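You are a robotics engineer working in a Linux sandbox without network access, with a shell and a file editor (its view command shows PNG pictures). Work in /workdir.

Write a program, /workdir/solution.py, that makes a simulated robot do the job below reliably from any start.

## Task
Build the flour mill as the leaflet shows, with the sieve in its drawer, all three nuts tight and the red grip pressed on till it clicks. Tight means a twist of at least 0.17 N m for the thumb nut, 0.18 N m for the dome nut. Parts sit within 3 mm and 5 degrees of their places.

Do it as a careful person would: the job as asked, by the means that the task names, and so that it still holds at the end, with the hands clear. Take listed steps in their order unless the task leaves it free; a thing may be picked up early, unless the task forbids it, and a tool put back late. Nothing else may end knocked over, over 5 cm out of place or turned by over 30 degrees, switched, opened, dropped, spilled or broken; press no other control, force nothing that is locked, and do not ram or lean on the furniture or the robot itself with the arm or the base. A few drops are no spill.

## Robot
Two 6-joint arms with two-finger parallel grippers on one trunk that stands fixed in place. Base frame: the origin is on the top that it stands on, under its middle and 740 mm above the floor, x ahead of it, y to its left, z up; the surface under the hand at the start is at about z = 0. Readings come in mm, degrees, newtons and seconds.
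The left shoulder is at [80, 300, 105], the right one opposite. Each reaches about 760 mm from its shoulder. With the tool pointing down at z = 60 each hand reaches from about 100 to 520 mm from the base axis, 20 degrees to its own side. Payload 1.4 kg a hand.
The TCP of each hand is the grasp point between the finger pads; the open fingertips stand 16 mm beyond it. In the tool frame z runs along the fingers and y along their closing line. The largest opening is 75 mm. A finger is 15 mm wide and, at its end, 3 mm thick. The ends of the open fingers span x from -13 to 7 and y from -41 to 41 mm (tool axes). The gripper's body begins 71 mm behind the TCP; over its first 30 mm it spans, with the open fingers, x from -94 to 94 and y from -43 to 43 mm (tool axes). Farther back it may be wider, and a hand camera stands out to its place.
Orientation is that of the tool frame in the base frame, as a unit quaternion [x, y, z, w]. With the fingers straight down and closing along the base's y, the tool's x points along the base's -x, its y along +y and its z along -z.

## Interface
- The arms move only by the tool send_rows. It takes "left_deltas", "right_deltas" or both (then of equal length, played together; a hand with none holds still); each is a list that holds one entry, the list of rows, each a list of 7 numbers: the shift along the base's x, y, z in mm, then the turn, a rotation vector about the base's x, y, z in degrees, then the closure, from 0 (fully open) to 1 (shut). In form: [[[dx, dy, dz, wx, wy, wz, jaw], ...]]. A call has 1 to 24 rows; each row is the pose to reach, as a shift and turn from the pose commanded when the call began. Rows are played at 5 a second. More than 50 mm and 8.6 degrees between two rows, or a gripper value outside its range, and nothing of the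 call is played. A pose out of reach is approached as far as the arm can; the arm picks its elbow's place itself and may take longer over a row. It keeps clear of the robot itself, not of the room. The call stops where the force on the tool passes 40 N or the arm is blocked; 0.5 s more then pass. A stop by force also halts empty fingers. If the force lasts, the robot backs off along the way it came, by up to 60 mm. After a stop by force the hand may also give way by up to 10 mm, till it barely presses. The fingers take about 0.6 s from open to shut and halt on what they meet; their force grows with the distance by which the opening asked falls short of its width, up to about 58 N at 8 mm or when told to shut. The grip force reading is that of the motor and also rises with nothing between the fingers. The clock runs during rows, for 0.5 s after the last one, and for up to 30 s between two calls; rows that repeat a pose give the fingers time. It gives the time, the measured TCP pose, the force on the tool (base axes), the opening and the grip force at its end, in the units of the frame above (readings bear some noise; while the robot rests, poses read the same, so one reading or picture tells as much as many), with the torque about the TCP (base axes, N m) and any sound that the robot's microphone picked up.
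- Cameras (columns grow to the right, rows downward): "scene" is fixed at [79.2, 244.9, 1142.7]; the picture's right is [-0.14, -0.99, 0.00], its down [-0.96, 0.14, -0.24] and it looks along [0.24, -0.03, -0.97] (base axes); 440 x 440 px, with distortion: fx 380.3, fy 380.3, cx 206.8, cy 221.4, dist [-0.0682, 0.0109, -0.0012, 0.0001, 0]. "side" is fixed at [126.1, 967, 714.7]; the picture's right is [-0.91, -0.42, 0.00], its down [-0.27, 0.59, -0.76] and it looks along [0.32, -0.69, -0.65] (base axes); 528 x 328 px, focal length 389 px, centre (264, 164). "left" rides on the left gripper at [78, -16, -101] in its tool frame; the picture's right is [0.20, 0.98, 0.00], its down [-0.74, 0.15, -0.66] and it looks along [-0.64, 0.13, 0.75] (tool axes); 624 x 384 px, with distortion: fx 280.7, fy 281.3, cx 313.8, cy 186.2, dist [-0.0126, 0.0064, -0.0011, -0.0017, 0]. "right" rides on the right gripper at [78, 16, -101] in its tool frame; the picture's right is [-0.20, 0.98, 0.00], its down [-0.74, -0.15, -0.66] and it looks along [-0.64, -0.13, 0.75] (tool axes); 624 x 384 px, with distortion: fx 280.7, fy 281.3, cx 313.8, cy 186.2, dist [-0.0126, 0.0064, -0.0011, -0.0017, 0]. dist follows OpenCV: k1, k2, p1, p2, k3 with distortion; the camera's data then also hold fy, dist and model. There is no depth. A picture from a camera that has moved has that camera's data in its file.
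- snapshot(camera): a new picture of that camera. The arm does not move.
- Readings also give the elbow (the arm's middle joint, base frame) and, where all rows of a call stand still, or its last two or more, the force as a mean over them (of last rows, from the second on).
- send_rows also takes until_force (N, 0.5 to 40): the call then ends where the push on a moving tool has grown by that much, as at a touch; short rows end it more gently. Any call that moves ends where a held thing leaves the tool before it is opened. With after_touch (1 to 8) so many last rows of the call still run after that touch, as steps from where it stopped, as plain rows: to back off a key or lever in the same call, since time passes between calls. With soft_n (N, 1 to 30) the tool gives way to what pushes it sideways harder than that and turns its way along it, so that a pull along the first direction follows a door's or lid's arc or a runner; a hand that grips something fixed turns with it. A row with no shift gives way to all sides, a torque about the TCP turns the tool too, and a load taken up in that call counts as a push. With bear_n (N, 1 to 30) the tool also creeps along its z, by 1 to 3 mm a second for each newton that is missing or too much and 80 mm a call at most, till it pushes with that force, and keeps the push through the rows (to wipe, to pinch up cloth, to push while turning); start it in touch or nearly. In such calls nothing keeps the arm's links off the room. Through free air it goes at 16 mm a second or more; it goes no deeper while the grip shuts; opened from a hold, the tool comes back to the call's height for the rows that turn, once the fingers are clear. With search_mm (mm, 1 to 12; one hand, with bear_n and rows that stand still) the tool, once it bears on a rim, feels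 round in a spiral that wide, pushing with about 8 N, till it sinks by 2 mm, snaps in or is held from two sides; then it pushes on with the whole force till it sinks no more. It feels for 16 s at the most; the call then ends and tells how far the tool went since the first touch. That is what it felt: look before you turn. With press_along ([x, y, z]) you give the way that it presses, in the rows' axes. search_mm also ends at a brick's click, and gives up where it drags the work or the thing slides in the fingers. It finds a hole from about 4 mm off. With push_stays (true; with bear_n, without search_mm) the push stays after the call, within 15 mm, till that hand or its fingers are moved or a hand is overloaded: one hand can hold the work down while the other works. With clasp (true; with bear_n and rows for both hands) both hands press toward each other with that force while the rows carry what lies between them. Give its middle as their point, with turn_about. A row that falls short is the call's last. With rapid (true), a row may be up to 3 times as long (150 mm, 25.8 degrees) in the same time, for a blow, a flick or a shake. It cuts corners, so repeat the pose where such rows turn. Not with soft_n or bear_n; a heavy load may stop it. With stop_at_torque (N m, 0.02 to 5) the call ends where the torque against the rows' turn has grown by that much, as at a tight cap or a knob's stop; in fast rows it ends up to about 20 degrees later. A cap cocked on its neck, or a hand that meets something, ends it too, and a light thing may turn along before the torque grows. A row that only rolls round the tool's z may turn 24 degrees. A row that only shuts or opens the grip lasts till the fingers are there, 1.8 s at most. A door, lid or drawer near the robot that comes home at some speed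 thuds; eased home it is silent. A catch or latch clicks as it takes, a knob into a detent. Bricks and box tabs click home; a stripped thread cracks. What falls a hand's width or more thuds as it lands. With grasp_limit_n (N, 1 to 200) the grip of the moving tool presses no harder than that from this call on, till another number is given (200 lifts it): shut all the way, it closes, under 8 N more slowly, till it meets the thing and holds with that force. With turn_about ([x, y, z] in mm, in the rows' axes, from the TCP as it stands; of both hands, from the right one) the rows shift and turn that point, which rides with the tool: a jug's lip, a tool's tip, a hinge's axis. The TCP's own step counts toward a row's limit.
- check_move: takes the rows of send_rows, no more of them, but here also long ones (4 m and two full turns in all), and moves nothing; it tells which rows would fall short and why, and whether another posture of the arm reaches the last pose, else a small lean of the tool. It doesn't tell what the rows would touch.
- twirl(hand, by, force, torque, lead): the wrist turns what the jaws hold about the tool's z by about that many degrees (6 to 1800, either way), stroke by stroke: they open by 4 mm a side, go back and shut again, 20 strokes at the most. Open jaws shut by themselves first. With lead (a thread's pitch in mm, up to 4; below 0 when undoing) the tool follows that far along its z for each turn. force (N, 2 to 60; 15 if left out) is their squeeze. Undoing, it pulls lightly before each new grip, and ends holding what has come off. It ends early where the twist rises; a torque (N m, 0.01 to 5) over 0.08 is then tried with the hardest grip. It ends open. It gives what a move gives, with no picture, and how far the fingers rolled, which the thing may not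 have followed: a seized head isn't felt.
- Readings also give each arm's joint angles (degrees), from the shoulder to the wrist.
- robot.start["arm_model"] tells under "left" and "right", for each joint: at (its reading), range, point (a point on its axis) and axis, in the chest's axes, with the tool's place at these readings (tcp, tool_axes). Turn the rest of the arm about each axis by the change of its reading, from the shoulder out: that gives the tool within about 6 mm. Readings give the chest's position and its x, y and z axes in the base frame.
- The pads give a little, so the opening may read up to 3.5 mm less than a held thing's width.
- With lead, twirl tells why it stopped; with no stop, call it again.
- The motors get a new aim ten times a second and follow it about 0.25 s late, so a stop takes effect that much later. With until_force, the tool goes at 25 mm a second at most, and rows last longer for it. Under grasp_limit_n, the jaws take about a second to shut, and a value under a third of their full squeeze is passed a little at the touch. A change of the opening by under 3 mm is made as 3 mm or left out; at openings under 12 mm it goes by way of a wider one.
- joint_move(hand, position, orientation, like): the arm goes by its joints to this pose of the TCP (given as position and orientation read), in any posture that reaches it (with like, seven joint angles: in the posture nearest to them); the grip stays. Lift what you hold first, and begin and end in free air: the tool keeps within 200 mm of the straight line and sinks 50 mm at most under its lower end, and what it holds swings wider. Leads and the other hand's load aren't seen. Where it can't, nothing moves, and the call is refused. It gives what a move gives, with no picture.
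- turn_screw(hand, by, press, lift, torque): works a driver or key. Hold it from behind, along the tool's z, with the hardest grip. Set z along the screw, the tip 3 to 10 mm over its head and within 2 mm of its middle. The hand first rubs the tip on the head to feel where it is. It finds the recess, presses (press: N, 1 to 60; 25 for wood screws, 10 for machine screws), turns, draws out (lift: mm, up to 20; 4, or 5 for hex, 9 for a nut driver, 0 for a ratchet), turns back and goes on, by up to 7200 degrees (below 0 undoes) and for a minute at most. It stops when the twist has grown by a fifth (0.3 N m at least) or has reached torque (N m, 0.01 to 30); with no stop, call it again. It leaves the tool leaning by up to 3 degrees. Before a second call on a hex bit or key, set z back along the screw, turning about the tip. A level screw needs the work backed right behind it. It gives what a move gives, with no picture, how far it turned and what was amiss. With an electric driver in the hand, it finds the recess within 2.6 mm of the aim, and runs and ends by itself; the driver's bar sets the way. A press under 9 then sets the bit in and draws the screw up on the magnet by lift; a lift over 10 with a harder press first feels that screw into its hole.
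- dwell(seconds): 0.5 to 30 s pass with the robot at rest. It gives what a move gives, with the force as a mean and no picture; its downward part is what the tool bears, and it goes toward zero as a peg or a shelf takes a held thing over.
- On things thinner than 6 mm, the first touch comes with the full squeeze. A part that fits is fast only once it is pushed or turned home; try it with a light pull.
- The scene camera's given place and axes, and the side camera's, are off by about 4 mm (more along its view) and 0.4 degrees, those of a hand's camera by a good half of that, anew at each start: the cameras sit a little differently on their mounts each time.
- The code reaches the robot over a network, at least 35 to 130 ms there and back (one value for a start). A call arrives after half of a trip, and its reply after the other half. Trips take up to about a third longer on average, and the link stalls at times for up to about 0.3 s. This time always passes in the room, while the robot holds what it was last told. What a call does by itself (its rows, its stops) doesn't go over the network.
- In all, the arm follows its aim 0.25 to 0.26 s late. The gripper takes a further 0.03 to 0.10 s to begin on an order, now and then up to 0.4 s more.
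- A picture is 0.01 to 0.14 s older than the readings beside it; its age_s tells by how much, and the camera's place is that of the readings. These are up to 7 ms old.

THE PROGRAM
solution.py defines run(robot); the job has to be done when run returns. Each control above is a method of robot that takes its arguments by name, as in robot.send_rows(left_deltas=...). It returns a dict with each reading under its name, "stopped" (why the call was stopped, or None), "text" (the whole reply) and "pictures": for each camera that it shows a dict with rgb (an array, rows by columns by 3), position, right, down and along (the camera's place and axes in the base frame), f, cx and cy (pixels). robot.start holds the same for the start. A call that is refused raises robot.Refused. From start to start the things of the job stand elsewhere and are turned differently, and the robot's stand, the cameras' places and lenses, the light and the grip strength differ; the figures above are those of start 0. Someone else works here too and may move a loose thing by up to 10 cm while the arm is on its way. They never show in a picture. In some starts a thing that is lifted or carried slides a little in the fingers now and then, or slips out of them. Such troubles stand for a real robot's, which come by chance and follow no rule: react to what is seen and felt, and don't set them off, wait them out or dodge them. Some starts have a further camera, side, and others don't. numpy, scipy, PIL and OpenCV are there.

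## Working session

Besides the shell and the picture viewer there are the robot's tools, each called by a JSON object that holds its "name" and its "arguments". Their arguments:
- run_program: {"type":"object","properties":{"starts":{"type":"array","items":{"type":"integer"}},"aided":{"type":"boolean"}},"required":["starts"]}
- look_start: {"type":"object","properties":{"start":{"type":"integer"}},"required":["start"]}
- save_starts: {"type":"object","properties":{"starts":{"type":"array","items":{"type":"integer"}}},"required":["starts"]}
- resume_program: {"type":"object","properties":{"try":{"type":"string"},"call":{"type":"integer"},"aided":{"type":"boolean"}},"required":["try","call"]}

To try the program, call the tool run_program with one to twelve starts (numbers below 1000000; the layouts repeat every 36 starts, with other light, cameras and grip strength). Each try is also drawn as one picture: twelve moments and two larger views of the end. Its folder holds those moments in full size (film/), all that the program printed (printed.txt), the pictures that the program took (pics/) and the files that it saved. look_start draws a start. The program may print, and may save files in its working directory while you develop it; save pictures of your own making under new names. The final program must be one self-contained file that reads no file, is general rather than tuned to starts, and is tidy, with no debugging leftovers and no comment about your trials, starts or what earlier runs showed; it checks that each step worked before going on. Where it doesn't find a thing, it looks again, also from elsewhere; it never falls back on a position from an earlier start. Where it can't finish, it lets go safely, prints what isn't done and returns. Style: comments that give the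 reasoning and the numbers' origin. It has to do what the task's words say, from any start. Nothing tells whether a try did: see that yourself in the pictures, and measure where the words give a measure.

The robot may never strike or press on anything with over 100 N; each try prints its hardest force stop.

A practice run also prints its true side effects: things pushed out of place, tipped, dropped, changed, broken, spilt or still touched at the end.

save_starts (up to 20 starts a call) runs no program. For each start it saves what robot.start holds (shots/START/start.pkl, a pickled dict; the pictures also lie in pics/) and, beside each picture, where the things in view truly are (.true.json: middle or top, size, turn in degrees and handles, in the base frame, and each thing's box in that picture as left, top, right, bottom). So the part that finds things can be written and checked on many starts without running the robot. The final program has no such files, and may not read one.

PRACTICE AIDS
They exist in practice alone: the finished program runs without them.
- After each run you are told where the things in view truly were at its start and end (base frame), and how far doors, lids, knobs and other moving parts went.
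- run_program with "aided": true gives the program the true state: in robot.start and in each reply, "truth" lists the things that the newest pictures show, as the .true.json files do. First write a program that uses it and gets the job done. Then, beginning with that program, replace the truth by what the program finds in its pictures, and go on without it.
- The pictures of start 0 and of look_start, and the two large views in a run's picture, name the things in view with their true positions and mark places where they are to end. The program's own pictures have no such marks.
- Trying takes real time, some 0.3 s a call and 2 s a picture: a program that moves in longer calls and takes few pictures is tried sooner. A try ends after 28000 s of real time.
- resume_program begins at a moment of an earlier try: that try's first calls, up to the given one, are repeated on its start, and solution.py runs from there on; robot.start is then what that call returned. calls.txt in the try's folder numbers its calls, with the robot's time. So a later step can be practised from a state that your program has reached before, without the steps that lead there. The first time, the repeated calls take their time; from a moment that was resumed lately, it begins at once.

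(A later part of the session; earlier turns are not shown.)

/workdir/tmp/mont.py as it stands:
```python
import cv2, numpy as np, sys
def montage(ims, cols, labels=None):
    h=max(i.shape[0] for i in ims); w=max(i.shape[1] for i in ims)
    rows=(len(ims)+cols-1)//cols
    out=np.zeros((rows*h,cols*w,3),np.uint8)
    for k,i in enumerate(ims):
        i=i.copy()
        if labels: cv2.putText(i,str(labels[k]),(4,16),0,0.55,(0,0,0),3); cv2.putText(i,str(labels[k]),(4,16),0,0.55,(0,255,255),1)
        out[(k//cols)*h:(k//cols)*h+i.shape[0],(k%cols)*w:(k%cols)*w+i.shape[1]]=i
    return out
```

{"name": "run_program", "arguments": {"starts": [19,20,21,22,23,24], "aided": true}}

```text
start 19: the program ran to its end; ended at 1549 s after 947 calls; force stops 0; side effects: none; picture: runs/049_start19/film.png
truly, at the start (base frame, mm): mill case middle [395.0, 153.0, 85.0], turned -177.0 degrees; flour drawer middle [205.0, 310.0, 24.0], turned 95.0 degrees; flour sieve middle [439.0, 320.0, 10.0], turned 74.0 degrees; mill shaft middle [459.0, 13.0, 72.0], turned -70.0 degrees; grinding cone middle [90.0, -102.0, 13.0], turned 166.0 degrees; grinding ring middle [240.0, -47.0, 14.0], turned -96.0 degrees; mill hopper middle [501.0, -189.0, 23.0], turned -94.0 degrees; pillar middle [354.0, -26.0, 41.0], turned -70.0 degrees; pillar middle [407.0, -6.0, 41.0], turned -70.0 degrees; bridge bar middle [195.0, 443.0, 5.0], turned 152.0 degrees; bearing bush middle [267.0, 123.0, 9.0], turned 95.0 degrees; copper spacer middle [291.0, -211.0, 5.0], turned -7.0 degrees; crank middle [507.0, 432.0, 12.0], turned 27.0 degrees; thumb nut middle [184.0, 168.0, 6.0], turned -32.0 degrees; thumb nut middle [138.0, -5.0, 6.0], turned -47.0 degrees; dome nut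 middle [119.0, 62.0, 12.0], turned 110.0 degrees
truly, at the end (base frame, mm): mill case middle [384.0, 156.0, 85.0], turned -174.0 degrees; flour drawer middle [382.0, 176.0, 36.0], turned -174.0 degrees; flour sieve middle [382.0, 164.0, 46.0], turned 6.0 degrees; mill shaft middle [383.0, 155.0, 133.0], turned 49.0 degrees; grinding cone middle [384.0, 155.0, 100.0], turned 2.0 degrees; grinding ring middle [384.0, 155.0, 88.0], turned -91.0 degrees; mill hopper middle [384.0, 155.0, 117.0], turned -54.0 degrees; pillar middle [328.0, 150.0, 110.0], turned -24.0 degrees; pillar middle [440.0, 161.0, 110.0], turned -40.0 degrees; bridge bar middle [384.0, 155.0, 151.0], turned -174.0 degrees; bearing bush middle [383.0, 155.0, 156.0], turned 51.0 degrees; copper spacer middle [382.0, 155.0, 172.0], turned 159.0 degrees; crank middle [341.0, 149.0, 188.0], turned -173.0 degrees; thumb nut middle [440.0, 161.0, 162.0], turned -103.0 degrees; thumb nut middle [328.0, 150.0, 162.0], turned -26.0 degrees; dome nut middle [382.0, 155.0, 200.0], turned -131.0 degrees
Trying again: the hopper is not where it was.
Trying again: the thumb nut has slipped out of the fingers.
Trying again: the fingers met something over the dome nut.
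Trying again: the crank is not clamped level.

start 20: the program ran to its end; ended at 1138 s after 671 calls; force stops 0; side effects: none; picture: runs/049_start20/film.png
truly, at the start (base frame, mm): mill case middle [405.0, 347.0, 85.0], turned -103.0 degrees; flour drawer middle [196.0, 438.0, 24.0], turned 111.0 degrees; flour sieve middle [459.0, 549.0, 10.0], turned -89.0 degrees; mill shaft middle [457.0, 210.0, 72.0], turned -91.0 degrees; grinding cone middle [251.0, 140.0, 13.0], turned 167.0 degrees; grinding ring middle [247.0, 257.0, 14.0], turned -61.0 degrees; mill hopper middle [426.0, 66.0, 23.0], turned -99.0 degrees; pillar middle [345.0, 212.0, 41.0], turned -91.0 degrees; pillar middle [401.0, 211.0, 41.0], turned -91.0 degrees; bridge bar middle [176.0, 608.0, 5.0], turned -36.0 degrees; bearing bush middle [336.0, 511.0, 9.0], turned 74.0 degrees; copper spacer middle [598.0, 66.0, 5.0], turned -167.0 degrees; crank middle [620.0, 624.0, 12.0], turned 128.0 degrees; thumb nut middle [112.0, 197.0, 6.0], turned 77.0 degrees; thumb nut middle [319.0, 85.0, 6.0], turned 107.0 degrees; dome nut middle [237.0, 54.0, 12.0], turned 67.0 degrees
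truly, at the end (base frame, mm): mill case middle [354.0, 359.0, 85.0], turned -124.0 degrees; flour drawer middle [338.0, 372.0, 36.0], turned -124.0 degrees; flour sieve middle [347.0, 365.0, 46.0], turned 56.0 degrees; mill shaft middle [354.0, 359.0, 132.0], turned -65.0 degrees; grinding cone middle [354.0, 359.0, 100.0], turned 147.0 degrees; grinding ring middle [355.0, 359.0, 88.0], turned -48.0 degrees; mill hopper middle [355.0, 360.0, 117.0], turned -42.0 degrees; pillar middle [323.0, 313.0, 110.0], turned -64.0 degrees; pillar middle [386.0, 405.0, 110.0], turned -35.0 degrees; bridge bar middle [355.0, 359.0, 151.0], turned -124.0 degrees; bearing bush middle [354.0, 359.0, 156.0], turned 51.0 degrees; copper spacer middle [355.0, 359.0, 172.0], turned -156.0 degrees; crank middle [620.0, 624.0, 12.0], turned 128.0 degrees; thumb nut middle [386.0, 406.0, 162.0], turned 72.0 degrees; thumb nut middle [323.0, 313.0, 162.0], turned 114.0 degrees; dome nut middle [237.0, 54.0, 12.0], turned 67.0 degrees
Trying again: the left arm was stopped on its way: left hand out of reach, approached as far as the arm can.
Trying again: the fingers met something over the thumb nut.
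Trying again: neither hand gets at the crank.
Trying again: neither hand gets at the crank.
Trying again: neither hand gets at the crank.
Trying again: neither hand gets at the crank.
Trying again: neither hand gets at the crank.
Trying again: neither hand gets at the crank.
Trying again: neither hand gets at the crank.
Trying again: neither hand gets at the crank.

start 21: the program ran to its end; ended at 1494 s after 893 calls; force stops 0; side effects: none; picture: runs/049_start21/film.png
truly, at the start (base frame, mm): mill case middle [390.0, 25.0, 85.0], turned -93.0 degrees; flour drawer middle [176.0, 150.0, 24.0], turned -84.0 degrees; flour sieve middle [383.0, 183.0, 10.0], turned -89.0 degrees; mill shaft middle [457.0, -132.0, 72.0], turned -98.0 degrees; grinding cone middle [204.0, -273.0, 13.0], turned 150.0 degrees; grinding ring middle [256.0, -128.0, 14.0], turned -127.0 degrees; mill hopper middle [614.0, -254.0, 23.0], turned 59.0 degrees; pillar middle [346.0, -117.0, 41.0], turned -98.0 degrees; pillar middle [402.0, -125.0, 41.0], turned -98.0 degrees; bridge bar middle [272.0, 328.0, 5.0], turned 142.0 degrees; bearing bush middle [190.0, 42.0, 9.0], turned -167.0 degrees; copper spacer middle [209.0, -20.0, 5.0], turned -119.0 degrees; crank middle [495.0, 322.0, 12.0], turned 23.0 degrees; thumb nut middle [438.0, -245.0, 6.0], turned 38.0 degrees; thumb nut middle [271.0, 28.0, 6.0], turned 130.0 degrees; dome nut middle [133.0, -14.0, 12.0], turned 54.0 degrees
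truly, at the end (base frame, mm): mill case middle [410.0, 48.0, 85.0], turned -173.0 degrees; flour drawer middle [408.0, 68.0, 36.0], turned -173.0 degrees; flour sieve middle [408.0, 57.0, 46.0], turned -173.0 degrees; mill shaft middle [409.0, 47.0, 133.0], turned 70.0 degrees; grinding cone middle [410.0, 48.0, 100.0], turned -23.0 degrees; grinding ring middle [410.0, 47.0, 88.0], turned 162.0 degrees; mill hopper middle [410.0, 47.0, 117.0], turned 113.0 degrees; pillar middle [354.0, 42.0, 110.0], turned -50.0 degrees; pillar middle [466.0, 55.0, 110.0], turned -110.0 degrees; bridge bar middle [410.0, 48.0, 151.0], turned -173.0 degrees; bearing bush middle [409.0, 47.0, 156.0], turned -128.0 degrees; copper spacer middle [408.0, 47.0, 172.0], turned 66.0 degrees; crank middle [367.0, 41.0, 188.0], turned -173.0 degrees; thumb nut middle [466.0, 54.0, 162.0], turned 55.0 degrees; thumb nut middle [354.0, 42.0, 162.0], turned 124.0 degrees; dome nut middle [408.0, 47.0, 200.0], turned -146.0 degrees
Trying again: the sieve has slipped out of the fingers.
Trying again: the grip does not go on.

start 22: the program ran to its end; ended at 1983 s after 1239 calls; force stops 0; side effects: none; picture: runs/049_start22/film.png
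truly, at the start (base frame, mm): mill case middle [404.0, 65.0, 85.0], turned -117.0 degrees; flour drawer middle [237.0, 279.0, 24.0], turned -144.0 degrees; flour sieve middle [441.0, 238.0, 10.0], turned -88.0 degrees; mill shaft middle [446.0, -86.0, 72.0], turned -90.0 degrees; grinding cone middle [346.0, -298.0, 13.0], turned -41.0 degrees; grinding ring middle [328.0, -185.0, 14.0], turned -81.0 degrees; mill hopper middle [444.0, -214.0, 23.0], turned -91.0 degrees; pillar middle [334.0, -86.0, 41.0], turned -90.0 degrees; pillar middle [390.0, -86.0, 41.0], turned -90.0 degrees; bridge bar middle [198.0, 90.0, 5.0], turned 132.0 degrees; bearing bush middle [136.0, -162.0, 9.0], turned 104.0 degrees; copper spacer middle [245.0, -1.0, 5.0], turned 170.0 degrees; crank middle [418.0, 365.0, 12.0], turned -172.0 degrees; thumb nut middle [254.0, -219.0, 6.0], turned 124.0 degrees; thumb nut middle [252.0, -122.0, 6.0], turned -68.0 degrees; dome nut middle [195.0, -219.0, 12.0], turned 88.0 degrees
truly, at the end (base frame, mm): mill case middle [428.0, 71.0, 85.0], turned -167.0 degrees; flour drawer middle [425.0, 91.0, 36.0], turned -167.0 degrees; flour sieve middle [427.0, 80.0, 46.0], turned -167.0 degrees; mill shaft middle [427.0, 70.0, 133.0], turned -26.0 degrees; grinding cone middle [428.0, 71.0, 100.0], turned 82.0 degrees; grinding ring middle [428.0, 71.0, 88.0], turned -130.0 degrees; mill hopper middle [428.0, 71.0, 117.0], turned -45.0 degrees; pillar middle [373.0, 58.0, 110.0], turned -62.0 degrees; pillar middle [482.0, 83.0, 110.0], turned -86.0 degrees; bridge bar middle [428.0, 70.0, 151.0], turned -167.0 degrees; bearing bush middle [427.0, 70.0, 156.0], turned 148.0 degrees; copper spacer middle [426.0, 70.0, 172.0], turned -69.0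 degrees; crank middle [385.0, 60.0, 188.0], turned -167.0 degrees; thumb nut middle [483.0, 83.0, 162.0], turned 128.0 degrees; thumb nut middle [373.0, 58.0, 162.0], turned -71.0 degrees; dome nut middle [426.0, 70.0, 200.0], turned 126.0 degrees
Trying again: the thumb nut is not where it was.
Trying again: the spacer does not go on.
Trying again: the crank is not clamped level.
Trying again: the crank is not clamped level.
Trying again: the crank is not clamped level.
Trying again: the crank is not clamped level.
Trying again: the crank is not clamped level.
Trying again: the fingers missed the crank's pin.

start 23: the program ran to its end; ended at 1781 s after 1079 calls; force stops 0; side effects: none; picture: runs/049_start23/film.png
truly, at the start (base frame, mm): mill case middle [378.0, 32.0, 85.0], turned -88.0 degrees; flour drawer middle [306.0, 238.0, 24.0], turned -89.0 degrees; flour sieve middle [466.0, 329.0, 10.0], turned 114.0 degrees; mill shaft middle [471.0, -121.0, 72.0], turned -105.0 degrees; grinding cone middle [231.0, -7.0, 13.0], turned 178.0 degrees; grinding ring middle [203.0, 92.0, 14.0], turned 52.0 degrees; mill hopper middle [495.0, -268.0, 23.0], turned 112.0 degrees; pillar middle [362.0, -92.0, 41.0], turned -105.0 degrees; pillar middle [417.0, -107.0, 41.0], turned -105.0 degrees; bridge bar middle [165.0, 255.0, 5.0], turned 61.0 degrees; bearing bush middle [303.0, -204.0, 9.0], turned -148.0 degrees; copper spacer middle [339.0, -276.0, 5.0], turned -153.0 degrees; crank middle [294.0, 341.0, 12.0], turned 13.0 degrees; thumb nut middle [244.0, -260.0, 6.0], turned -141.0 degrees; thumb nut middle [401.0, -227.0, 6.0], turned 109.0 degrees; dome nut middle [266.0, -129.0, 12.0], turned 63.0 degrees
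truly, at the end (base frame, mm): mill case middle [385.0, 67.0, 85.0], turned -174.0 degrees; flour drawer middle [384.0, 88.0, 36.0], turned -174.0 degrees; flour sieve middle [385.0, 77.0, 46.0], turned 6.0 degrees; mill shaft middle [385.0, 67.0, 133.0], turned -150.0 degrees; grinding cone middle [385.0, 68.0, 100.0], turned 99.0 degrees; grinding ring middle [385.0, 68.0, 88.0], turned -17.0 degrees; mill hopper middle [386.0, 68.0, 117.0], turned 166.0 degrees; pillar middle [330.0, 62.0, 110.0], turned -68.0 degrees; pillar middle [441.0, 73.0, 110.0], turned -115.0 degrees; bridge bar middle [386.0, 67.0, 151.0], turned -174.0 degrees; bearing bush middle [385.0, 67.0, 156.0], turned -106.0 degrees; copper spacer middle [385.0, 67.0, 172.0], turned -124.0 degrees; crank middle [343.0, 61.0, 189.0], turned -173.0 degrees; thumb nut middle [329.0, 62.0, 162.0], turned -133.0 degrees; thumb nut middle [441.0, 73.0, 162.0], turned 163.0 degrees; dome nut middle [385.0, 67.0, 200.0], turned -34.0 degrees
Trying again: the right arm was stopped on its way: right hand out of reach, approached as far as the arm can.
Trying again: the thumb nut has shifted too far in the fingers.
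Trying again: the crank is not clamped level.
Trying again: the crank is not clamped level.
Trying again: the crank is not clamped level.

start 24: the program ran to its end; ended at 1674 s after 1001 calls; force stops 0; side effects: none; picture: runs/049_start24/film.png
truly, at the start (base frame, mm): mill case middle [316.0, 58.0, 85.0], turned -91.0 degrees; flour drawer middle [306.0, 252.0, 24.0], turned -84.0 degrees; flour sieve middle [460.0, 215.0, 10.0], turned -90.0 degrees; mill shaft middle [344.0, -108.0, 72.0], turned -90.0 degrees; grinding cone middle [217.0, -241.0, 13.0], turned 115.0 degrees; grinding ring middle [123.0, 50.0, 14.0], turned 164.0 degrees; mill hopper middle [489.0, -236.0, 23.0], turned -103.0 degrees; pillar middle [232.0, -107.0, 41.0], turned -90.0 degrees; pillar middle [288.0, -108.0, 41.0], turned -90.0 degrees; bridge bar middle [186.0, 192.0, 5.0], turned -91.0 degrees; bearing bush middle [451.0, 72.0, 9.0], turned 111.0 degrees; copper spacer middle [488.0, 21.0, 5.0], turned -147.0 degrees; crank middle [489.0, 329.0, 12.0], turned 135.0 degrees; thumb nut middle [337.0, -202.0, 6.0], turned 29.0 degrees; thumb nut middle [403.0, -177.0, 6.0], turned 125.0 degrees; dome nut middle [386.0, -286.0, 12.0], turned -124.0 degrees
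truly, at the end (base frame, mm): mill case middle [306.0, 61.0, 85.0], turned 179.0 degrees; flour drawer middle [306.0, 81.0, 36.0], turned 179.0 degrees; flour sieve middle [306.0, 69.0, 46.0], turned 179.0 degrees; mill shaft middle [305.0, 60.0, 133.0], turned 31.0 degrees; grinding cone middle [305.0, 61.0, 100.0], turned -152.0 degrees; grinding ring middle [306.0, 61.0, 88.0], turned 149.0 degrees; mill hopper middle [306.0, 61.0, 117.0], turned -56.0 degrees; pillar middle [250.0, 61.0, 110.0], turned -76.0 degrees; pillar middle [362.0, 60.0, 110.0], turned -109.0 degrees; bridge bar middle [305.0, 61.0, 151.0], turned -1.0 degrees; bearing bush middle [305.0, 60.0, 156.0], turned 135.0 degrees; copper spacer middle [304.0, 60.0, 172.0], turned 8.0 degrees; crank middle [262.0, 58.0, 188.0], turned -178.0 degrees; thumb nut middle [362.0, 60.0, 162.0], turned 17.0 degrees; thumb nut middle [250.0, 61.0, 162.0], turned 81.0 degrees; dome nut middle [303.0, 60.0, 200.0], turned -26.0 degrees
Trying again: the case is not where it was.
Trying again: the fingers met something over the ring.
Trying again: no clear way.
Trying again: the fingers missed the crank's pin.
```

```bash
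cd /workdir; for s in 19 20 21 22 23 24; do echo "== $s"; grep -E "TROUBLE|^    in|GAVE|CRASH|BUILT|^END|\* crank [TF]|\* steady|heard" runs/049_start$s/log.txt | cut -c1-260 | awk '!seen[$0]++'; done
```

```text
== 19
  * TROUBLE the hopper is not where it was
    in fit_part bring fetch pick take_hold reach_for | truth: hopper at [501.0, -189.0, 23.0] y-94.0 t0
  * TROUBLE the thumb nut has slipped out of the fingers
    in fit_part bring fetch pick withdraw move glide send | truth: thumb nut at [186.0, 165.0, 6.0] y-41.0 t0; thumb nut rel(56,0,156) y147 t0
  * TROUBLE the fingers met something over the dome nut
    in fit_part bring fetch pick take_hold reach_for | truth: 
  * steady 2.380751797043312 75 -147
  * crank True 4.3 [ -0.7   0.8 179.4] [ -0.9   0.5 189.5]
  * TROUBLE the crank is not clamped level
    in tighten_dome_nut | truth: 
  * steady 2.5669102654906437 75 -93
  * crank True 2.9 [ -0.3   1.  177.6] [ -1.3   0.3 188.5]
926 t=1520.1 r2.8 l 5 d [-12.5   8.8 -12.6   3.2   4.5  -0. ] j1.00  got [-2.1  0.8 -2.1] [0.3 0.7 0.2] z 223.6 w 29.4 52.3 F [ 0.5 -0.3 15.9] M [-0.24, 0.12, -0.02] ['heard: snap'] 
  * heard snap
BUILT
END drawer rel(-0,-0,12) y0 t0; sieve rel(1,-8,36) y180 t0; shaft rel(1,1,65) y-137 t1; cone rel(0,1,87) y176 t1; ring rel(0,1,74) y83 t0; hopper rel(0,1,94) y120 t0; pillar rel(56,0,74) y150 t0; pillar rel(-56,1,74) y134 t0; bridge rel(0,1,146) y0 t0; bush re
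== 20
  * TROUBLE the left arm was stopped on its way: left hand out of reach, approached as far as the arm can
    in fit_part bring fetch pick take_hold reach_for travel go | truth: 
  * TROUBLE the fingers met something over the thumb nut
    in fit_part bring fetch relay pick take_hold reach_for | truth: 
  * TROUBLE neither hand gets at the crank
    in fit_crank fit_part bring fetch relay | truth: 
GAVE UP neither hand gets at the crank in insist fit_crank fit_part bring fetch relay
END drawer rel(-2,-1,12) y0 t0; sieve rel(-1,-9,36) y180 t0; shaft rel(0,0,65) y59 t0; cone rel(0,0,87) y-89 t0; ring rel(-1,1,74) y76 t0; hopper rel(-1,0,94) y82 t0; pillar rel(55,0,74) y60 t0; pillar rel(-56,1,74) y89 t0; bridge rel(-1,1,146) y0 t0; bush rel
== 21
  * TROUBLE the sieve has slipped out of the fingers
    in fit_part bring fetch pick withdraw move glide send | truth: sieve at [383.0, 183.0, 10.0] y-89.0 t0
  * steady 2.4351515002674695 75 -156
  * crank True 0.5 [ -0.8   0.1 178.6] [ -0.8  -0.3 189.2]
  * TROUBLE the grip does not go on
    in fit_grip bring lower | truth: 
878 t=1466.1 r2.9 l 5 d [-11.2  10.5 -14.1   4.    4.2   0.1] j1.00  got [-1.9  3.1 -8.7] [1.7 1.7 0.3] z 218.6 w 29.5 57.5 F [-0.8  1.  18.7] M [-0.21, -0.15, -0.01] ['heard: snap'] 
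  * heard snap
BUILT
END drawer rel(-0,-0,12) y-0 t0; sieve rel(1,-9,36) y-0 t0; shaft rel(1,1,65) y-117 t1; cone rel(0,0,87) y150 t1; ring rel(0,1,74) y-25 t0; hopper rel(0,1,94) y-74 t0; pillar rel(56,-1,74) y123 t0; bridge rel(0,0,146) y-0 t0; bush rel(1,1,147) y45 t1; spacer r
== 22
  * TROUBLE the thumb nut is not where it was
    in fit_part bring fetch pick take_hold reach_for | truth: thumb nut at [232.0, -283.0, 6.0] y117.0 t0; thumb nut rel(56,-1,156) y96 t0
  * TROUBLE the spacer does not go on
    in fit_part bring lower | truth: 
  * steady 2.18672092068074 65 -133
  * crank True 5.5 [ -0.4  -0.3 178.2] [ -0.1  -0.4 189.7]
  * TROUBLE the crank is not clamped level
    in tighten_dome_nut | truth: 
  * steady 2.2958396549226947 65 -106
  * crank True 4.8 [ -1.2   0.7 177.7] [ -0.4  -0.2 189.2]
  * steady 2.2347174494035524 65 -109
  * crank True 5.7 [ -0.8   0.4 178.1] [ -0.4  -0.3 189.2]
  * steady 2.215569098462589 65 -109
  * crank True 5.4 [ -0.7   0.3 177.9] [ -0.3   0.4 189.1]
  * steady 2.2097414563492026 65 -110
  * crank True 4.5 [ -1.2   0.5 177.6] [ -0.3   0.3 189.3]
  * steady 2.1621615694792236 65 -116
  * TROUBLE the fingers missed the crank's pin
  * steady 2.168857777583728 55 -101
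  * crank True 2.6 [ -0.6  -0.7 177.3] [ -0.6   0.4 189.3]
1216 t=1950.3 r2.8 l 7 d [-16.3  15.2 -20.4   5.1   5.5   0. ] j1.00  got [-1.7  1.  -3.1] [0.7 0.8 0. ] z 223.1 w 29.9 54.4 F [-0.7 -0.9 16.1] M [-0.03, -0.1, -0.04] ['heard: snap'] 
  * heard snap
BUILT
END drawer rel(-2,-0,12) y0 t0; sieve rel(-1,-9,36) y0 t0; shaft rel(1,1,65) y141 t1; cone rel(0,0,87) y-111 t1; ring rel(0,0,74) y37 t0; hopper rel(0,0,94) y122 t0; pillar rel(57,0,74) y105 t0; pillar rel(-55,0,74) y81 t0; bridge rel(0,1,146) y0 t0; bush rel(
== 23
  * TROUBLE the right arm was stopped on its way: right hand out of reach, approached as far as the arm can
    in fit_part bring fetch relay pick take_hold reach_for travel go | truth: 
  * TROUBLE the thumb nut has shifted too far in the fingers
    in fit_part bring | truth: 
  * steady 2.263061312037483 65 -125
  * crank True 5.3 [ -1.7  -1.1 178.3] [  0.2  -1.2 190. ]
  * TROUBLE the crank is not clamped level
    in tighten_dome_nut | truth: 
  * steady 2.07187307866217 65 -115
  * crank True 5.2 [ -1.4   0.6 178. ] [ -1.   -0.7 188.9]
  * steady 2.161596308312015 65 -120
  * crank True 5.0 [ -1.3   0.2 178. ] [ -1.8  -1.6 188.9]
  * steady 2.238600368189369 65 -106
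  * crank True 1.1 [ -1.7  -0.  178.4] [ -1.3  -1.1 188.7]
1059 t=1750.2 r2.3 l 5 d [-12.3  12.9 -16.    4.6   4.4   0. ] j1.00  got [-1.1  1.5 -2.2] [ 0.8  0.8 -0.1] z 220.3 w 30.1 57.2 F [-2.4 -0.5 15.8] M [-0.05, -0.3, 0.06] ['heard: snap', 'stops so far: 1'] 
  * heard snap
BUILT
END drawer rel(-1,-1,12) y0 t0; sieve rel(-1,-10,36) y180 t0; shaft rel(0,0,65) y24 t0; cone rel(-0,-1,87) y-87 t0; ring rel(-0,-1,74) y157 t0; hopper rel(-1,-1,94) y-20 t0; pillar rel(55,-1,74) y106 t0; pillar rel(-56,-0,74) y59 t0; bridge rel(-1,0,146) y0 t0
== 24
  * TROUBLE the case is not where it was
    in fit_drawer make_site shift_case | truth: case at [311.0, 58.0, 85.0] y-115.0 t0
  * TROUBLE the fingers met something over the ring
    in fit_part bring fetch pick take_hold reach_for | truth: 
  * TROUBLE no clear way
    in fit_part bring fetch pick take_hold park go route | truth: 
  * steady 1.9961098896231455 65 -138
  * TROUBLE the fingers missed the crank's pin
    in tighten_dome_nut | truth: 
  * steady 1.8291054625048626 55 -120
  * crank True 1.6 [ -0.5  -1.6 177.8] [ -0.1  -1.1 189.8]
979 t=1645.1 r2.5 l 5 d [-10.3  10.1 -13.7   4.    3.7  -0.4] j1.00  got [-1.   1.1 -2.8] [ 0.7  0.4 -0.1] z 213.5 w 29.6 50.1 F [-2.3  0.6 16.5] M [0.06, -0.2, 0.02] ['heard: snap'] 
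  * heard snap
BUILT
END drawer rel(0,0,12) y-0 t0; sieve rel(0,-8,36) y-0 t0; shaft rel(1,1,65) y-148 t1; cone rel(1,0,87) y29 t1; ring rel(0,0,74) y-30 t0; hopper rel(0,0,94) y125 t0; pillar rel(56,1,74) y105 t0; pillar rel(-56,0,74) y72 t0; bridge rel(1,0,146) y180 t0; bush rel
```

```bash
cd /workdir; for s in 19 21 22 23 24; do echo "== $s"; grep -E "^END" runs/049_start$s/log.txt | tr ';' '\n' | grep -E "crank|dome|grip|spacer|shaft|t=" | tr '\n' ';'; echo;  grep -E "^--- done.*(dome|crank)" runs/049_start$s/log.txt | cut -c1-200; done; tail -5 runs/049_start22/printed.txt; grep -n "def tpose" -A14 dev/h.py
```

```text
== 19
 shaft rel(1,1,65) y-137 t1; spacer rel(2,1,168) y-27 t1; crank rel(2,2,175) y1 t1; dome nut rel(2,1,189) y43 t1 t=1549 cpu 272 real 1550;
--- done the crank t=1151 cpu 11 | case at [384.0, 156.0, 85.0] y-174.0 t0; crank rel(-1,2,164) y144 t8
--- done the dome nut t=1201 cpu 8 | case at [384.0, 156.0, 85.0] y-174.0 t0; dome nut rel(-1,2,196) y3 t1
--- done tightening the dome nut t=1435 cpu 14 | case at [384.0, 156.0, 85.0] y-174.0 t0; dome nut rel(-1,2,189) y-167 t1
--- done pointing the crank t=1474 cpu 6 | case at [384.0, 156.0, 85.0] y-174.0 t0; crank rel(1,0,175) y2 t1
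--- done pointing the crank again t=1543 cpu 4 | case at [384.0, 156.0, 85.0] y-174.0 t0
== 21
 shaft rel(1,1,65) y-117 t1; spacer rel(2,1,168) y-121 t1; crank rel(2,2,175) y-0 t1; dome nut rel(2,1,189) y27 t1; grip rel(87,1,185) y-164 t1 t=1493 cpu 239 real 1455;
--- done the crank t=1161 cpu 15 | case at [410.0, 48.0, 85.0] y-173.0 t0; crank rel(-2,1,164) y131 t8
--- done the dome nut t=1195 cpu 6 | case at [410.0, 48.0, 85.0] y-173.0 t0; dome nut rel(-1,1,196) y-97 t1
--- done tightening the dome nut t=1357 cpu 10 | case at [410.0, 48.0, 85.0] y-173.0 t0; dome nut rel(-1,1,189) y163 t1
--- done pointing the crank t=1382 cpu 4 | case at [410.0, 48.0, 85.0] y-173.0 t0; crank rel(2,2,175) y1 t1
--- done pointing the crank again t=1485 cpu 3 | case at [410.0, 48.0, 85.0] y-173.0 t0
== 22
 shaft rel(1,1,65) y141 t1; spacer rel(2,1,168) y98 t1; crank rel(2,1,175) y0 t1; dome nut rel(2,1,189) y-67 t1 t=1983 cpu 269 real 2020;
--- done the crank t=1297 cpu 25 | case at [428.0, 70.0, 85.0] y-167.0 t0; crank rel(0,2,164) y113 t8
--- done the dome nut t=1336 cpu 4 | case at [428.0, 70.0, 85.0] y-167.0 t0; dome nut rel(-1,2,196) y-62 t1
--- done tightening the dome nut t=1881 cpu 39 | case at [428.0, 71.0, 85.0] y-167.0 t0; dome nut rel(0,2,189) y24 t1
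--- done pointing the crank t=1899 cpu 3 | case at [428.0, 71.0, 85.0] y-167.0 t0; crank rel(2,1,175) y2 t1
--- done pointing the crank again t=1974 cpu 3 | case at [428.0, 71.0, 85.0] y-167.0 t0
== 23
 shaft rel(0,0,65) y24 t0; spacer rel(0,0,168) y50 t0; crank rel(0,1,176) y1 t0; dome nut rel(0,0,189) y140 t0 t=1781 cpu 258 real 1805;
--- done the crank t=1237 cpu 16 | case at [385.0, 67.0, 85.0] y-174.0 t0; crank rel(-2,2,164) y108 t9
--- done the dome nut t=1271 cpu 5 | case at [385.0, 67.0, 85.0] y-174.0 t0; dome nut rel(-2,2,196) y-102 t1
--- done tightening the dome nut t=1687 cpu 27 | case at [385.0, 67.0, 85.0] y-174.0 t0; dome nut rel(-1,1,189) y-133 t1
--- done pointing the crank t=1704 cpu 3 | case at [385.0, 67.0, 85.0] y-174.0 t0; crank rel(1,1,176) y2 t0
--- done pointing the crank again t=1775 cpu 4 | case at [385.0, 67.0, 85.0] y-174.0 t0
== 24
 shaft rel(1,1,65) y-148 t1; spacer rel(2,1,168) y-171 t1; crank rel(2,2,175) y3 t1; dome nut rel(3,1,189) y155 t1 t=1674 cpu 418 real 1807;
--- done the crank t=1273 cpu 19 | case at [306.0, 60.0, 85.0] y179.0 t0; crank rel(-0,2,164) y107 t8
--- done the dome nut t=1319 cpu 5 | case at [306.0, 60.0, 85.0] y179.0 t0; dome nut rel(-0,1,196) y114 t1
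--- done tightening the dome nut t=1541 cpu 12 | case at [306.0, 60.0, 85.0] y179.0 t0; dome nut rel(-0,1,189) y-96 t0
--- done pointing the crank t=1566 cpu 4 | case at [306.0, 60.0, 85.0] y179.0 t0; crank rel(2,-1,175) y2 t1
--- done pointing the crank again t=1668 cpu 3 | case at [306.0, 61.0, 85.0] y179.0 t0
Trying again: the crank is not clamped level.
Trying again: the crank is not clamped level.
Trying again: the crank is not clamped level.
Trying again: the crank is not clamped level.
Trying again: the fingers missed the crank's pin.
12:def tpose(t):
13-    k=KIND.get(t['name'],t['name']); T=upright(t['centre'][0],t['centre'][1],t['foot_top_z'][0],t['yaw'])
14-    if k=='drawer': T=T@pose((0,20,0))
15-    if k=='crank': T=T@pose((-42,0,0))
16-    return k,T
17-def from_truth(w,things,grip=None,sig=2.0):
18-    seen={}
19-    for t in things:
20-        k,T=tpose(t)
21-        if k not in SHAPES: continue
22-        th=w.all(k)[seen.get(k,0)]; seen[k]=seen.get(k,0)+1; th.put(None,T,lying(k,sig,2)); th.known=True
23-    s=w.the('shaft').place; ps=sorted((p.place for p in w.all('pillar')),key=lambda p:norm(p-s))
24-    r=w.the('rack'); r.put(None,upright(ps[0][0],ps[0][1],0,bearing(s-ps[1])-90),lying('rack',sig,2)); r.known=True
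25-    if grip: g=w.the('grip'); g.put(None,upright(*grip),lying('grip',4,0)); g.known=True
26-def overlay(w,pic,eye,res,z=2):
```

```bash
cd /workdir; awk '/=== .* tightening the dome nut/{f=1} f' runs/049_start22/log.txt | grep -vE "^[0-9]+ t=" | cut -c1-190 | head -120
```

```text
=== 18 tightening the dome nut
  * steady 2.18672092068074 65 -133
833 look 0.8s crank n24 e0.69 f-1.00 s1 d2.1 | dome nut n60 e0.54 f-1.00 s1 d1.3
835 look 0.9s crank BAD n287 e0.61 f0.69 s38 d3.0 | spacer n47 e0.55 f0.72 s2 d1.3
837 look 0.8s bridge n137 e0.70 f0.63 s2 d0.7 | crank n211 e0.50 f0.71 s4 d2.3
  * stroke 45 60 -60
844 look 1.1s bridge n59 e0.77 f0.54 s1 d0.7 | crank n256 e0.67 f0.63 s11 d1.0 | dome nut WIDE n116 e0.53 f-1.00 s2 d2.3
846 look 1.1s bridge n126 e0.77 f0.69 s2 d0.8 | crank n307 e0.64 f0.67 s8 d0.7 | dome nut n115 e0.52 f-1.00 s1 d0.8
  * left 9.17
  * left 8.75
  * left 8.34
850 look 1.0s bridge n127 e0.78 f0.49 s21 d1.5 | crank n317 e0.61 f0.69 s5 d1.6 | dome nut n118 e0.56 f-1.00 s6 d0.6
  * left 7.98
  * left 7.57
  * left 7.15
856 look 1.1s bridge n125 e0.79 f0.68 s1 d0.3 | crank n308 e0.64 f0.70 s4 d0.3 | dome nut n120 e0.60 f-1.00 s1 d1.0
  * left 6.77
  * left 6.35
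  * left 5.93
862 look 1.1s bridge n137 e0.73 f0.66 s3 d0.5 | crank n302 e0.66 f0.73 s6 d1.0 | dome nut n119 e0.61 f-1.00 s1 d0.6
  * left 5.71
  * left 5.3
  * left 4.88
867 look 1.1s bridge n139 e0.71 f0.63 s1 d0.2 | crank n292 e0.63 f0.71 s7 d0.7 | dome nut n119 e0.60 f-1.00 s2 d0.9
  * left 4.45
  * left 4.03
  * left 3.61
876 look 1.1s bridge n152 e0.73 f0.64 s3 d0.6 | crank n290 e0.72 f0.64 s7 d1.4 | dome nut WIDE n112 e0.66 f-1.00 s7 d1.8
  * left 3.29
  * left 2.87
  * torque [-0.1, -0.01, 0.06]
  * twist 119 False
  * left 2.46
  * torque [-0.07, -0.03, -0.01]
  * twist 119 False
888 look 1.2s bridge n158 e0.70 f0.65 s2 d1.1 | crank n279 e0.68 f0.66 s10 d0.7 | dome nut n120 e0.70 f-1.00 s4 d0.9
  * left 2.69
  * torque [-0.09, -0.03, 0.03]
  * twist 119 False
  * left 2.28
  * torque [-0.01, 0.16, 0.02]
  * twist 118 False
898 look 1.1s bridge n163 e0.70 f0.68 s2 d1.0 | crank n278 e0.64 f0.68 s5 d1.0 | dome nut n119 e0.64 f-1.00 s2 d0.4
  * left 2.14
  * torque [0.03, -0.04, -0.09]
  * twist 9 True
  * torque [-0.2, 0.0, 0.15]
  * torque [0.04, -0.12, 0.04]
  * check 18 True
  * torque [-0.19, -0.07, 0.3]
  * torque [0.04, -0.07, -0.15]
  * check 4 True
923 look 1.0s crank n250 e0.69 f0.71 s7 d2.8 | dome nut n52 e0.67 f-1.00 s11 d2.7
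  * crank True 5.5 [ -0.4  -0.3 178.2] [ -0.1  -0.4 189.7]
  * TROUBLE the crank is not clamped level
    in tighten_dome_nut | truth: 
  * steady 2.2958396549226947 65 -106
934 look 0.9s 
936 look 1.0s crank n85 e0.70 f0.62 s2 d1.5 | dome nut n60 e0.67 f-1.00 s1 d0.4
938 look 0.9s crank n258 e0.55 f0.64 s12 d1.0 | spacer n54 e0.62 f0.74 s3 d1.0
940 look 0.9s bridge n146 e0.80 f0.68 s5 d1.3 | crank n201 e0.44 f0.65 s4 d0.6
  * stroke 45 60 -60
948 look 1.0s crank n259 e0.63 f0.62 s17 d1.5 | bush n50 e0.78 f0.54 s1 d0.6 | dome nut n123 e0.64 f-1.00 s3 d1.4
950 look 1.1s bridge n176 e0.66 f0.70 s4 d1.0 | crank n298 e0.66 f0.64 s12 d0.8 | dome nut n114 e0.68 f-1.00 s5 d0.5
  * left 1.41
  * torque [0.05, -0.02, -0.25]
  * twist 3 True
  * torque [-0.05, 0.04, 0.34]
  * torque [0.14, 0.05, -0.13]
  * check 12 True
968 look 1.1s crank n256 e0.66 f0.67 s5 d2.3 | spacer n29 e0.71 f0.71 s2 d0.7
  * crank True 4.8 [ -1.2   0.7 177.7] [ -0.4  -0.2 189.2]
  * TROUBLE the crank is not clamped level
    in tighten_dome_nut | truth: 
  * steady 2.2347174494035524 65 -109
979 look 0.8s crank n23 e0.65 f-1.00 s4 d2.1 | dome nut n49 e0.66 f-1.00 s4 d1.3
981 look 0.9s crank n249 e0.51 f0.75 s23 d2.3 | bush n57 e0.55 f0.72 s7 d1.2
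983 look 0.9s bridge n165 e0.76 f0.68 s2 d0.9 | crank n198 e0.47 f0.71 s3 d0.6
  * stroke 45 60 -60
994 look 1.0s crank WIDE n240 e0.74 f0.57 s3 d2.6 | bush n45 e0.69 f0.38 s2 d2.2 | dome nut n121 e0.62 f-1.00 s5 d0.9
996 look 1.1s bridge n173 e0.69 f0.71 s3 d0.6 | crank n291 e0.67 f0.68 s8 d1.4 | dome nut n116 e0.66 f-1.00 s5 d2.1
  * left 1.43
  * torque [0.04, -0.04, -0.26]
  * twist 5 True
  * torque [-0.11, 0.02, 0.42]
  * torque [0.02, -0.05, -0.16]
  * check 8 True
1016 look 0.9s crank n240 e0.66 f0.69 s5 d2.0 | spacer n44 e0.77 f0.65 s2 d0.9 | thumb nut n20 e0.78 f0.59 s4 d1.1
  * crank True 5.7 [ -0.8   0.4 178.1] [ -0.4  -0.3 189.2]
  * TROUBLE the crank is not clamped level
    in tighten_dome_nut | truth: 
  * steady 2.215569098462589 65 -109
1027 look 0.8s crank n24 e0.65 f-1.00 s4 d2.0 | dome nut n47 e0.63 f-1.00 s5 d1.3
1029 look 0.8s crank n248 e0.53 f0.78 s19 d1.9 | bush n65 e0.63 f0.74 s3 d1.1
1031 look 0.8s bridge n169 e0.72 f0.68 s2 d0.6 | crank BAD n194 e0.42 f0.66 s6 d0.9
  * stroke 45 60 -60
1039 look 1.2s bridge n58 e0.76 f0.55 s2 d1.5 | crank n269 e0.64 f0.62 s27 d1.3 | dome nut WIDE n121 e0.66 f-1.00 s2 d0.8
1041 look 1.2s bridge n176 e0.67 f0.66 s3 d0.2 | crank n296 e0.64 f0.67 s9 d0.9 | dome nut n116 e0.67 f-1.00 s5 d1.9
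  * left 1.34
  * torque [0.02, 0.02, -0.21]
  * twist 2 True
  * torque [0.02, 0.05, 0.26]
  * torque [0.13, 0.0, -0.2]
  * check 9 True
1062 look 1.1s crank n230 e0.62 f0.73 s4 d1.8 | spacer n42 e0.73 f0.71 s2 d0.9 | thumb nut n22 e0.72 f0.58 s4 d0.9
  * crank True 5.4 [ -0.7   0.3 177.9] [ -0.3   0.4 189.1]
  * TROUBLE the crank is not clamped level
    in tighten_dome_nut | truth: 
  * steady 2.2097414563492026 65 -110
1073 look 0.7s crank n21 e0.67 f-1.00 s4 d2.0 | dome nut n49 e0.67 f-1.00 s8 d1.6
1075 look 1.0s crank n238 e0.53 f0.76 s18 d1.5 | bush n54 e0.64 f0.71 s2 d0.7
1077 look 1.0s bridge n161 e0.72 f0.67 s6 d1.3 | crank n188 e0.45 f0.65 s2 d0.8
  * stroke 45 60 -60
1084 look 1.2s crank n273 e0.66 f0.71 s16 d2.6 | bush n50 e0.73 f0.50 s2 d1.0 | dome nut n119 e0.59 f-1.00 s2 d2.3
1086 look 1.2s bridge n173 e0.65 f0.67 s2 d0.7 | crank n306 e0.69 f0.68 s7 d0.5 | dome nut n115 e0.68 f-1.00 s0 d0.9
  * left 1.55
  * torque [-0.04, -0.05, -0.37]
  * twist 2 True
  * torque [-0.01, 0.06, 0.35]
  * torque [0.14, -0.01, -0.1]
```

```bash
cd /workdir; export PYTHONPATH=$PYTHONPATH:/workdir/tmp:/workdir/dev:/workdir/src OMP_NUM_THREADS=1; ls runs/049_start22 | head -40; ls runs/049_start22/pics | tail -5; ls runs/049_start22/ov | tail -3; cat dev/fv.py; python dev/fv.py 049_start22 923:crank 1016:crank 835:crank 981:crank
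```

```text
calls.txt
ck_01.pkl
ck_02.pkl
ck_03.pkl
ck_04.pkl
ck_05.pkl
ck_06.pkl
ck_07.pkl
ck_08.pkl
ck_09.pkl
ck_10.pkl
ck_11.pkl
ck_12.pkl
ck_13.pkl
ck_14.pkl
ck_15.pkl
ck_16.pkl
ck_17.pkl
ck_18.pkl
ck_19.pkl
ck_20.pkl
ck_21.pkl
ck_22.pkl
film
film.png
fits.pkl
log.txt
ov
pics
printed.txt
raw
solution.py
994_right.png
996_right.json
996_right.png
998_right.json
998_right.png
1227.jpg
1228.jpg
1234.jpg
"""fv.py run n:kind ... -> refit offline, crop views with per-point scores in tmp/m.png"""
from h import *
sys.path.insert(0,'/workdir/tmp')
from mont import montage
def rundir(r): return sorted(glob.glob('/workdir/runs/*'))[-1] if r=='-' else sorted(glob.glob(f'/workdir/runs/{r}*'))[0]
def records(d):
    L=[]
    with open(d+'/fits.pkl','rb') as f:
        while True:
            try: L.append(pickle.load(f))
            except EOFError: return L
def picture(d,r):
    f=glob.glob(f"{d}/raw/{r['n']:04d}_*.png")[0]; F,c,dist=r['lens']
    p=Picture(dict(rgb=cv2.imread(f)[:,:,::-1],right=(1,0,0),down=(0,1,0),along=(0,0,1),position=(0,0,0),f=F[0],fy=F[1],cx=c[0],cy=c[1],dist=dist)); p.table=r['table']; p.flip='scene' not in f and 'side' not in f; return p
def others(r): return [(SHAPES[k],T) for k,T in r['others']]+[([s for s in hand_solids(round(w,1)) if s.reach],T) for w,T in r['hands']]
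def refit(d,r,p=None,extra=0):
    p=p or picture(d,r); return p,fit(p,r['eye'],SHAPES[r['kind']],r['T'],others(r),r['cov']+extra,np.random.default_rng(0))
def view(p,r,F,size=500):
    s=Sight(p,r['eye'],SHAPES[r['kind']],nudged(r['T'],F.nudge),others(r)); u=s.pixels(s.points)
    off,clear=p.nearest_edges(u,s.normals,2.0); sc=clear*np.exp(-.5*(off/.8)**2)
    c=(u.min(0)+u.max(0))/2; z=min(8,size/(np.ptp(u,axis=0).max()+16)); sg=-1 if p.flip else 1
    M=np.array([[sg*z,0,size/2-sg*z*c[0]],[0,sg*z,size/2-sg*z*c[1]]]); im=cv2.warpAffine(p.rgb[:,:,::-1].copy(),M,(size,size),flags=cv2.INTER_CUBIC)
    for q,k in zip(u@M[:,:2].T+M[:,2],sc): cv2.circle(im,tuple(np.round(q).astype(int)),1,(0,255,0) if k>.5 else (0,255,255) if k>.25 else (255,0,255),-1)
    return im
if __name__=='__main__':
    d=rundir(sys.argv[1]); L=records(d); ims=[];names=[]
    for a in sys.argv[2:]:
        n,k=a.split(':'); r=next(r for r in L if r['n']==int(n) and r['kind'].startswith(k)); p,F=refit(d,r)
        print(a,'e%.2f'%F.edge,F.fill,F.count,F.nudge,'sig',np.sqrt(np.diag(r['cov'])),F.good); ims.append(view(p,r,F)); names.append(a+' %.2f'%F.edge)
    cv2.imwrite('/workdir/tmp/m.png',montage(ims,min(3,len(ims)),names))
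923:crank e0.70 0.7265118211507797 253 [ 2.6 -0.3  1.4  1.4  2.5  1.3] sig [1.1 1.2 1.1 3.  3.  4. ] True
1016:crank e0.68 0.6936914324760437 241 [ 1.6  0.7  1.1  5.7  0.7 -0.4] sig [1.4 1.4 1.1 3.6 3.6 4.5] True
835:crank e0.61 0.687311217188835 287 [ 1.4 -1.7  2.   2.9  0.3  0.1] sig [0.7 1.1 0.8 0.5 0.3 0.3] False
981:crank e0.51 0.751474991440773 249 [ 0.7 -0.9  1.9  1.4 -0.1 -0.5] sig [0.8 1.  0.7 0.4 0.3 0.4] True
```

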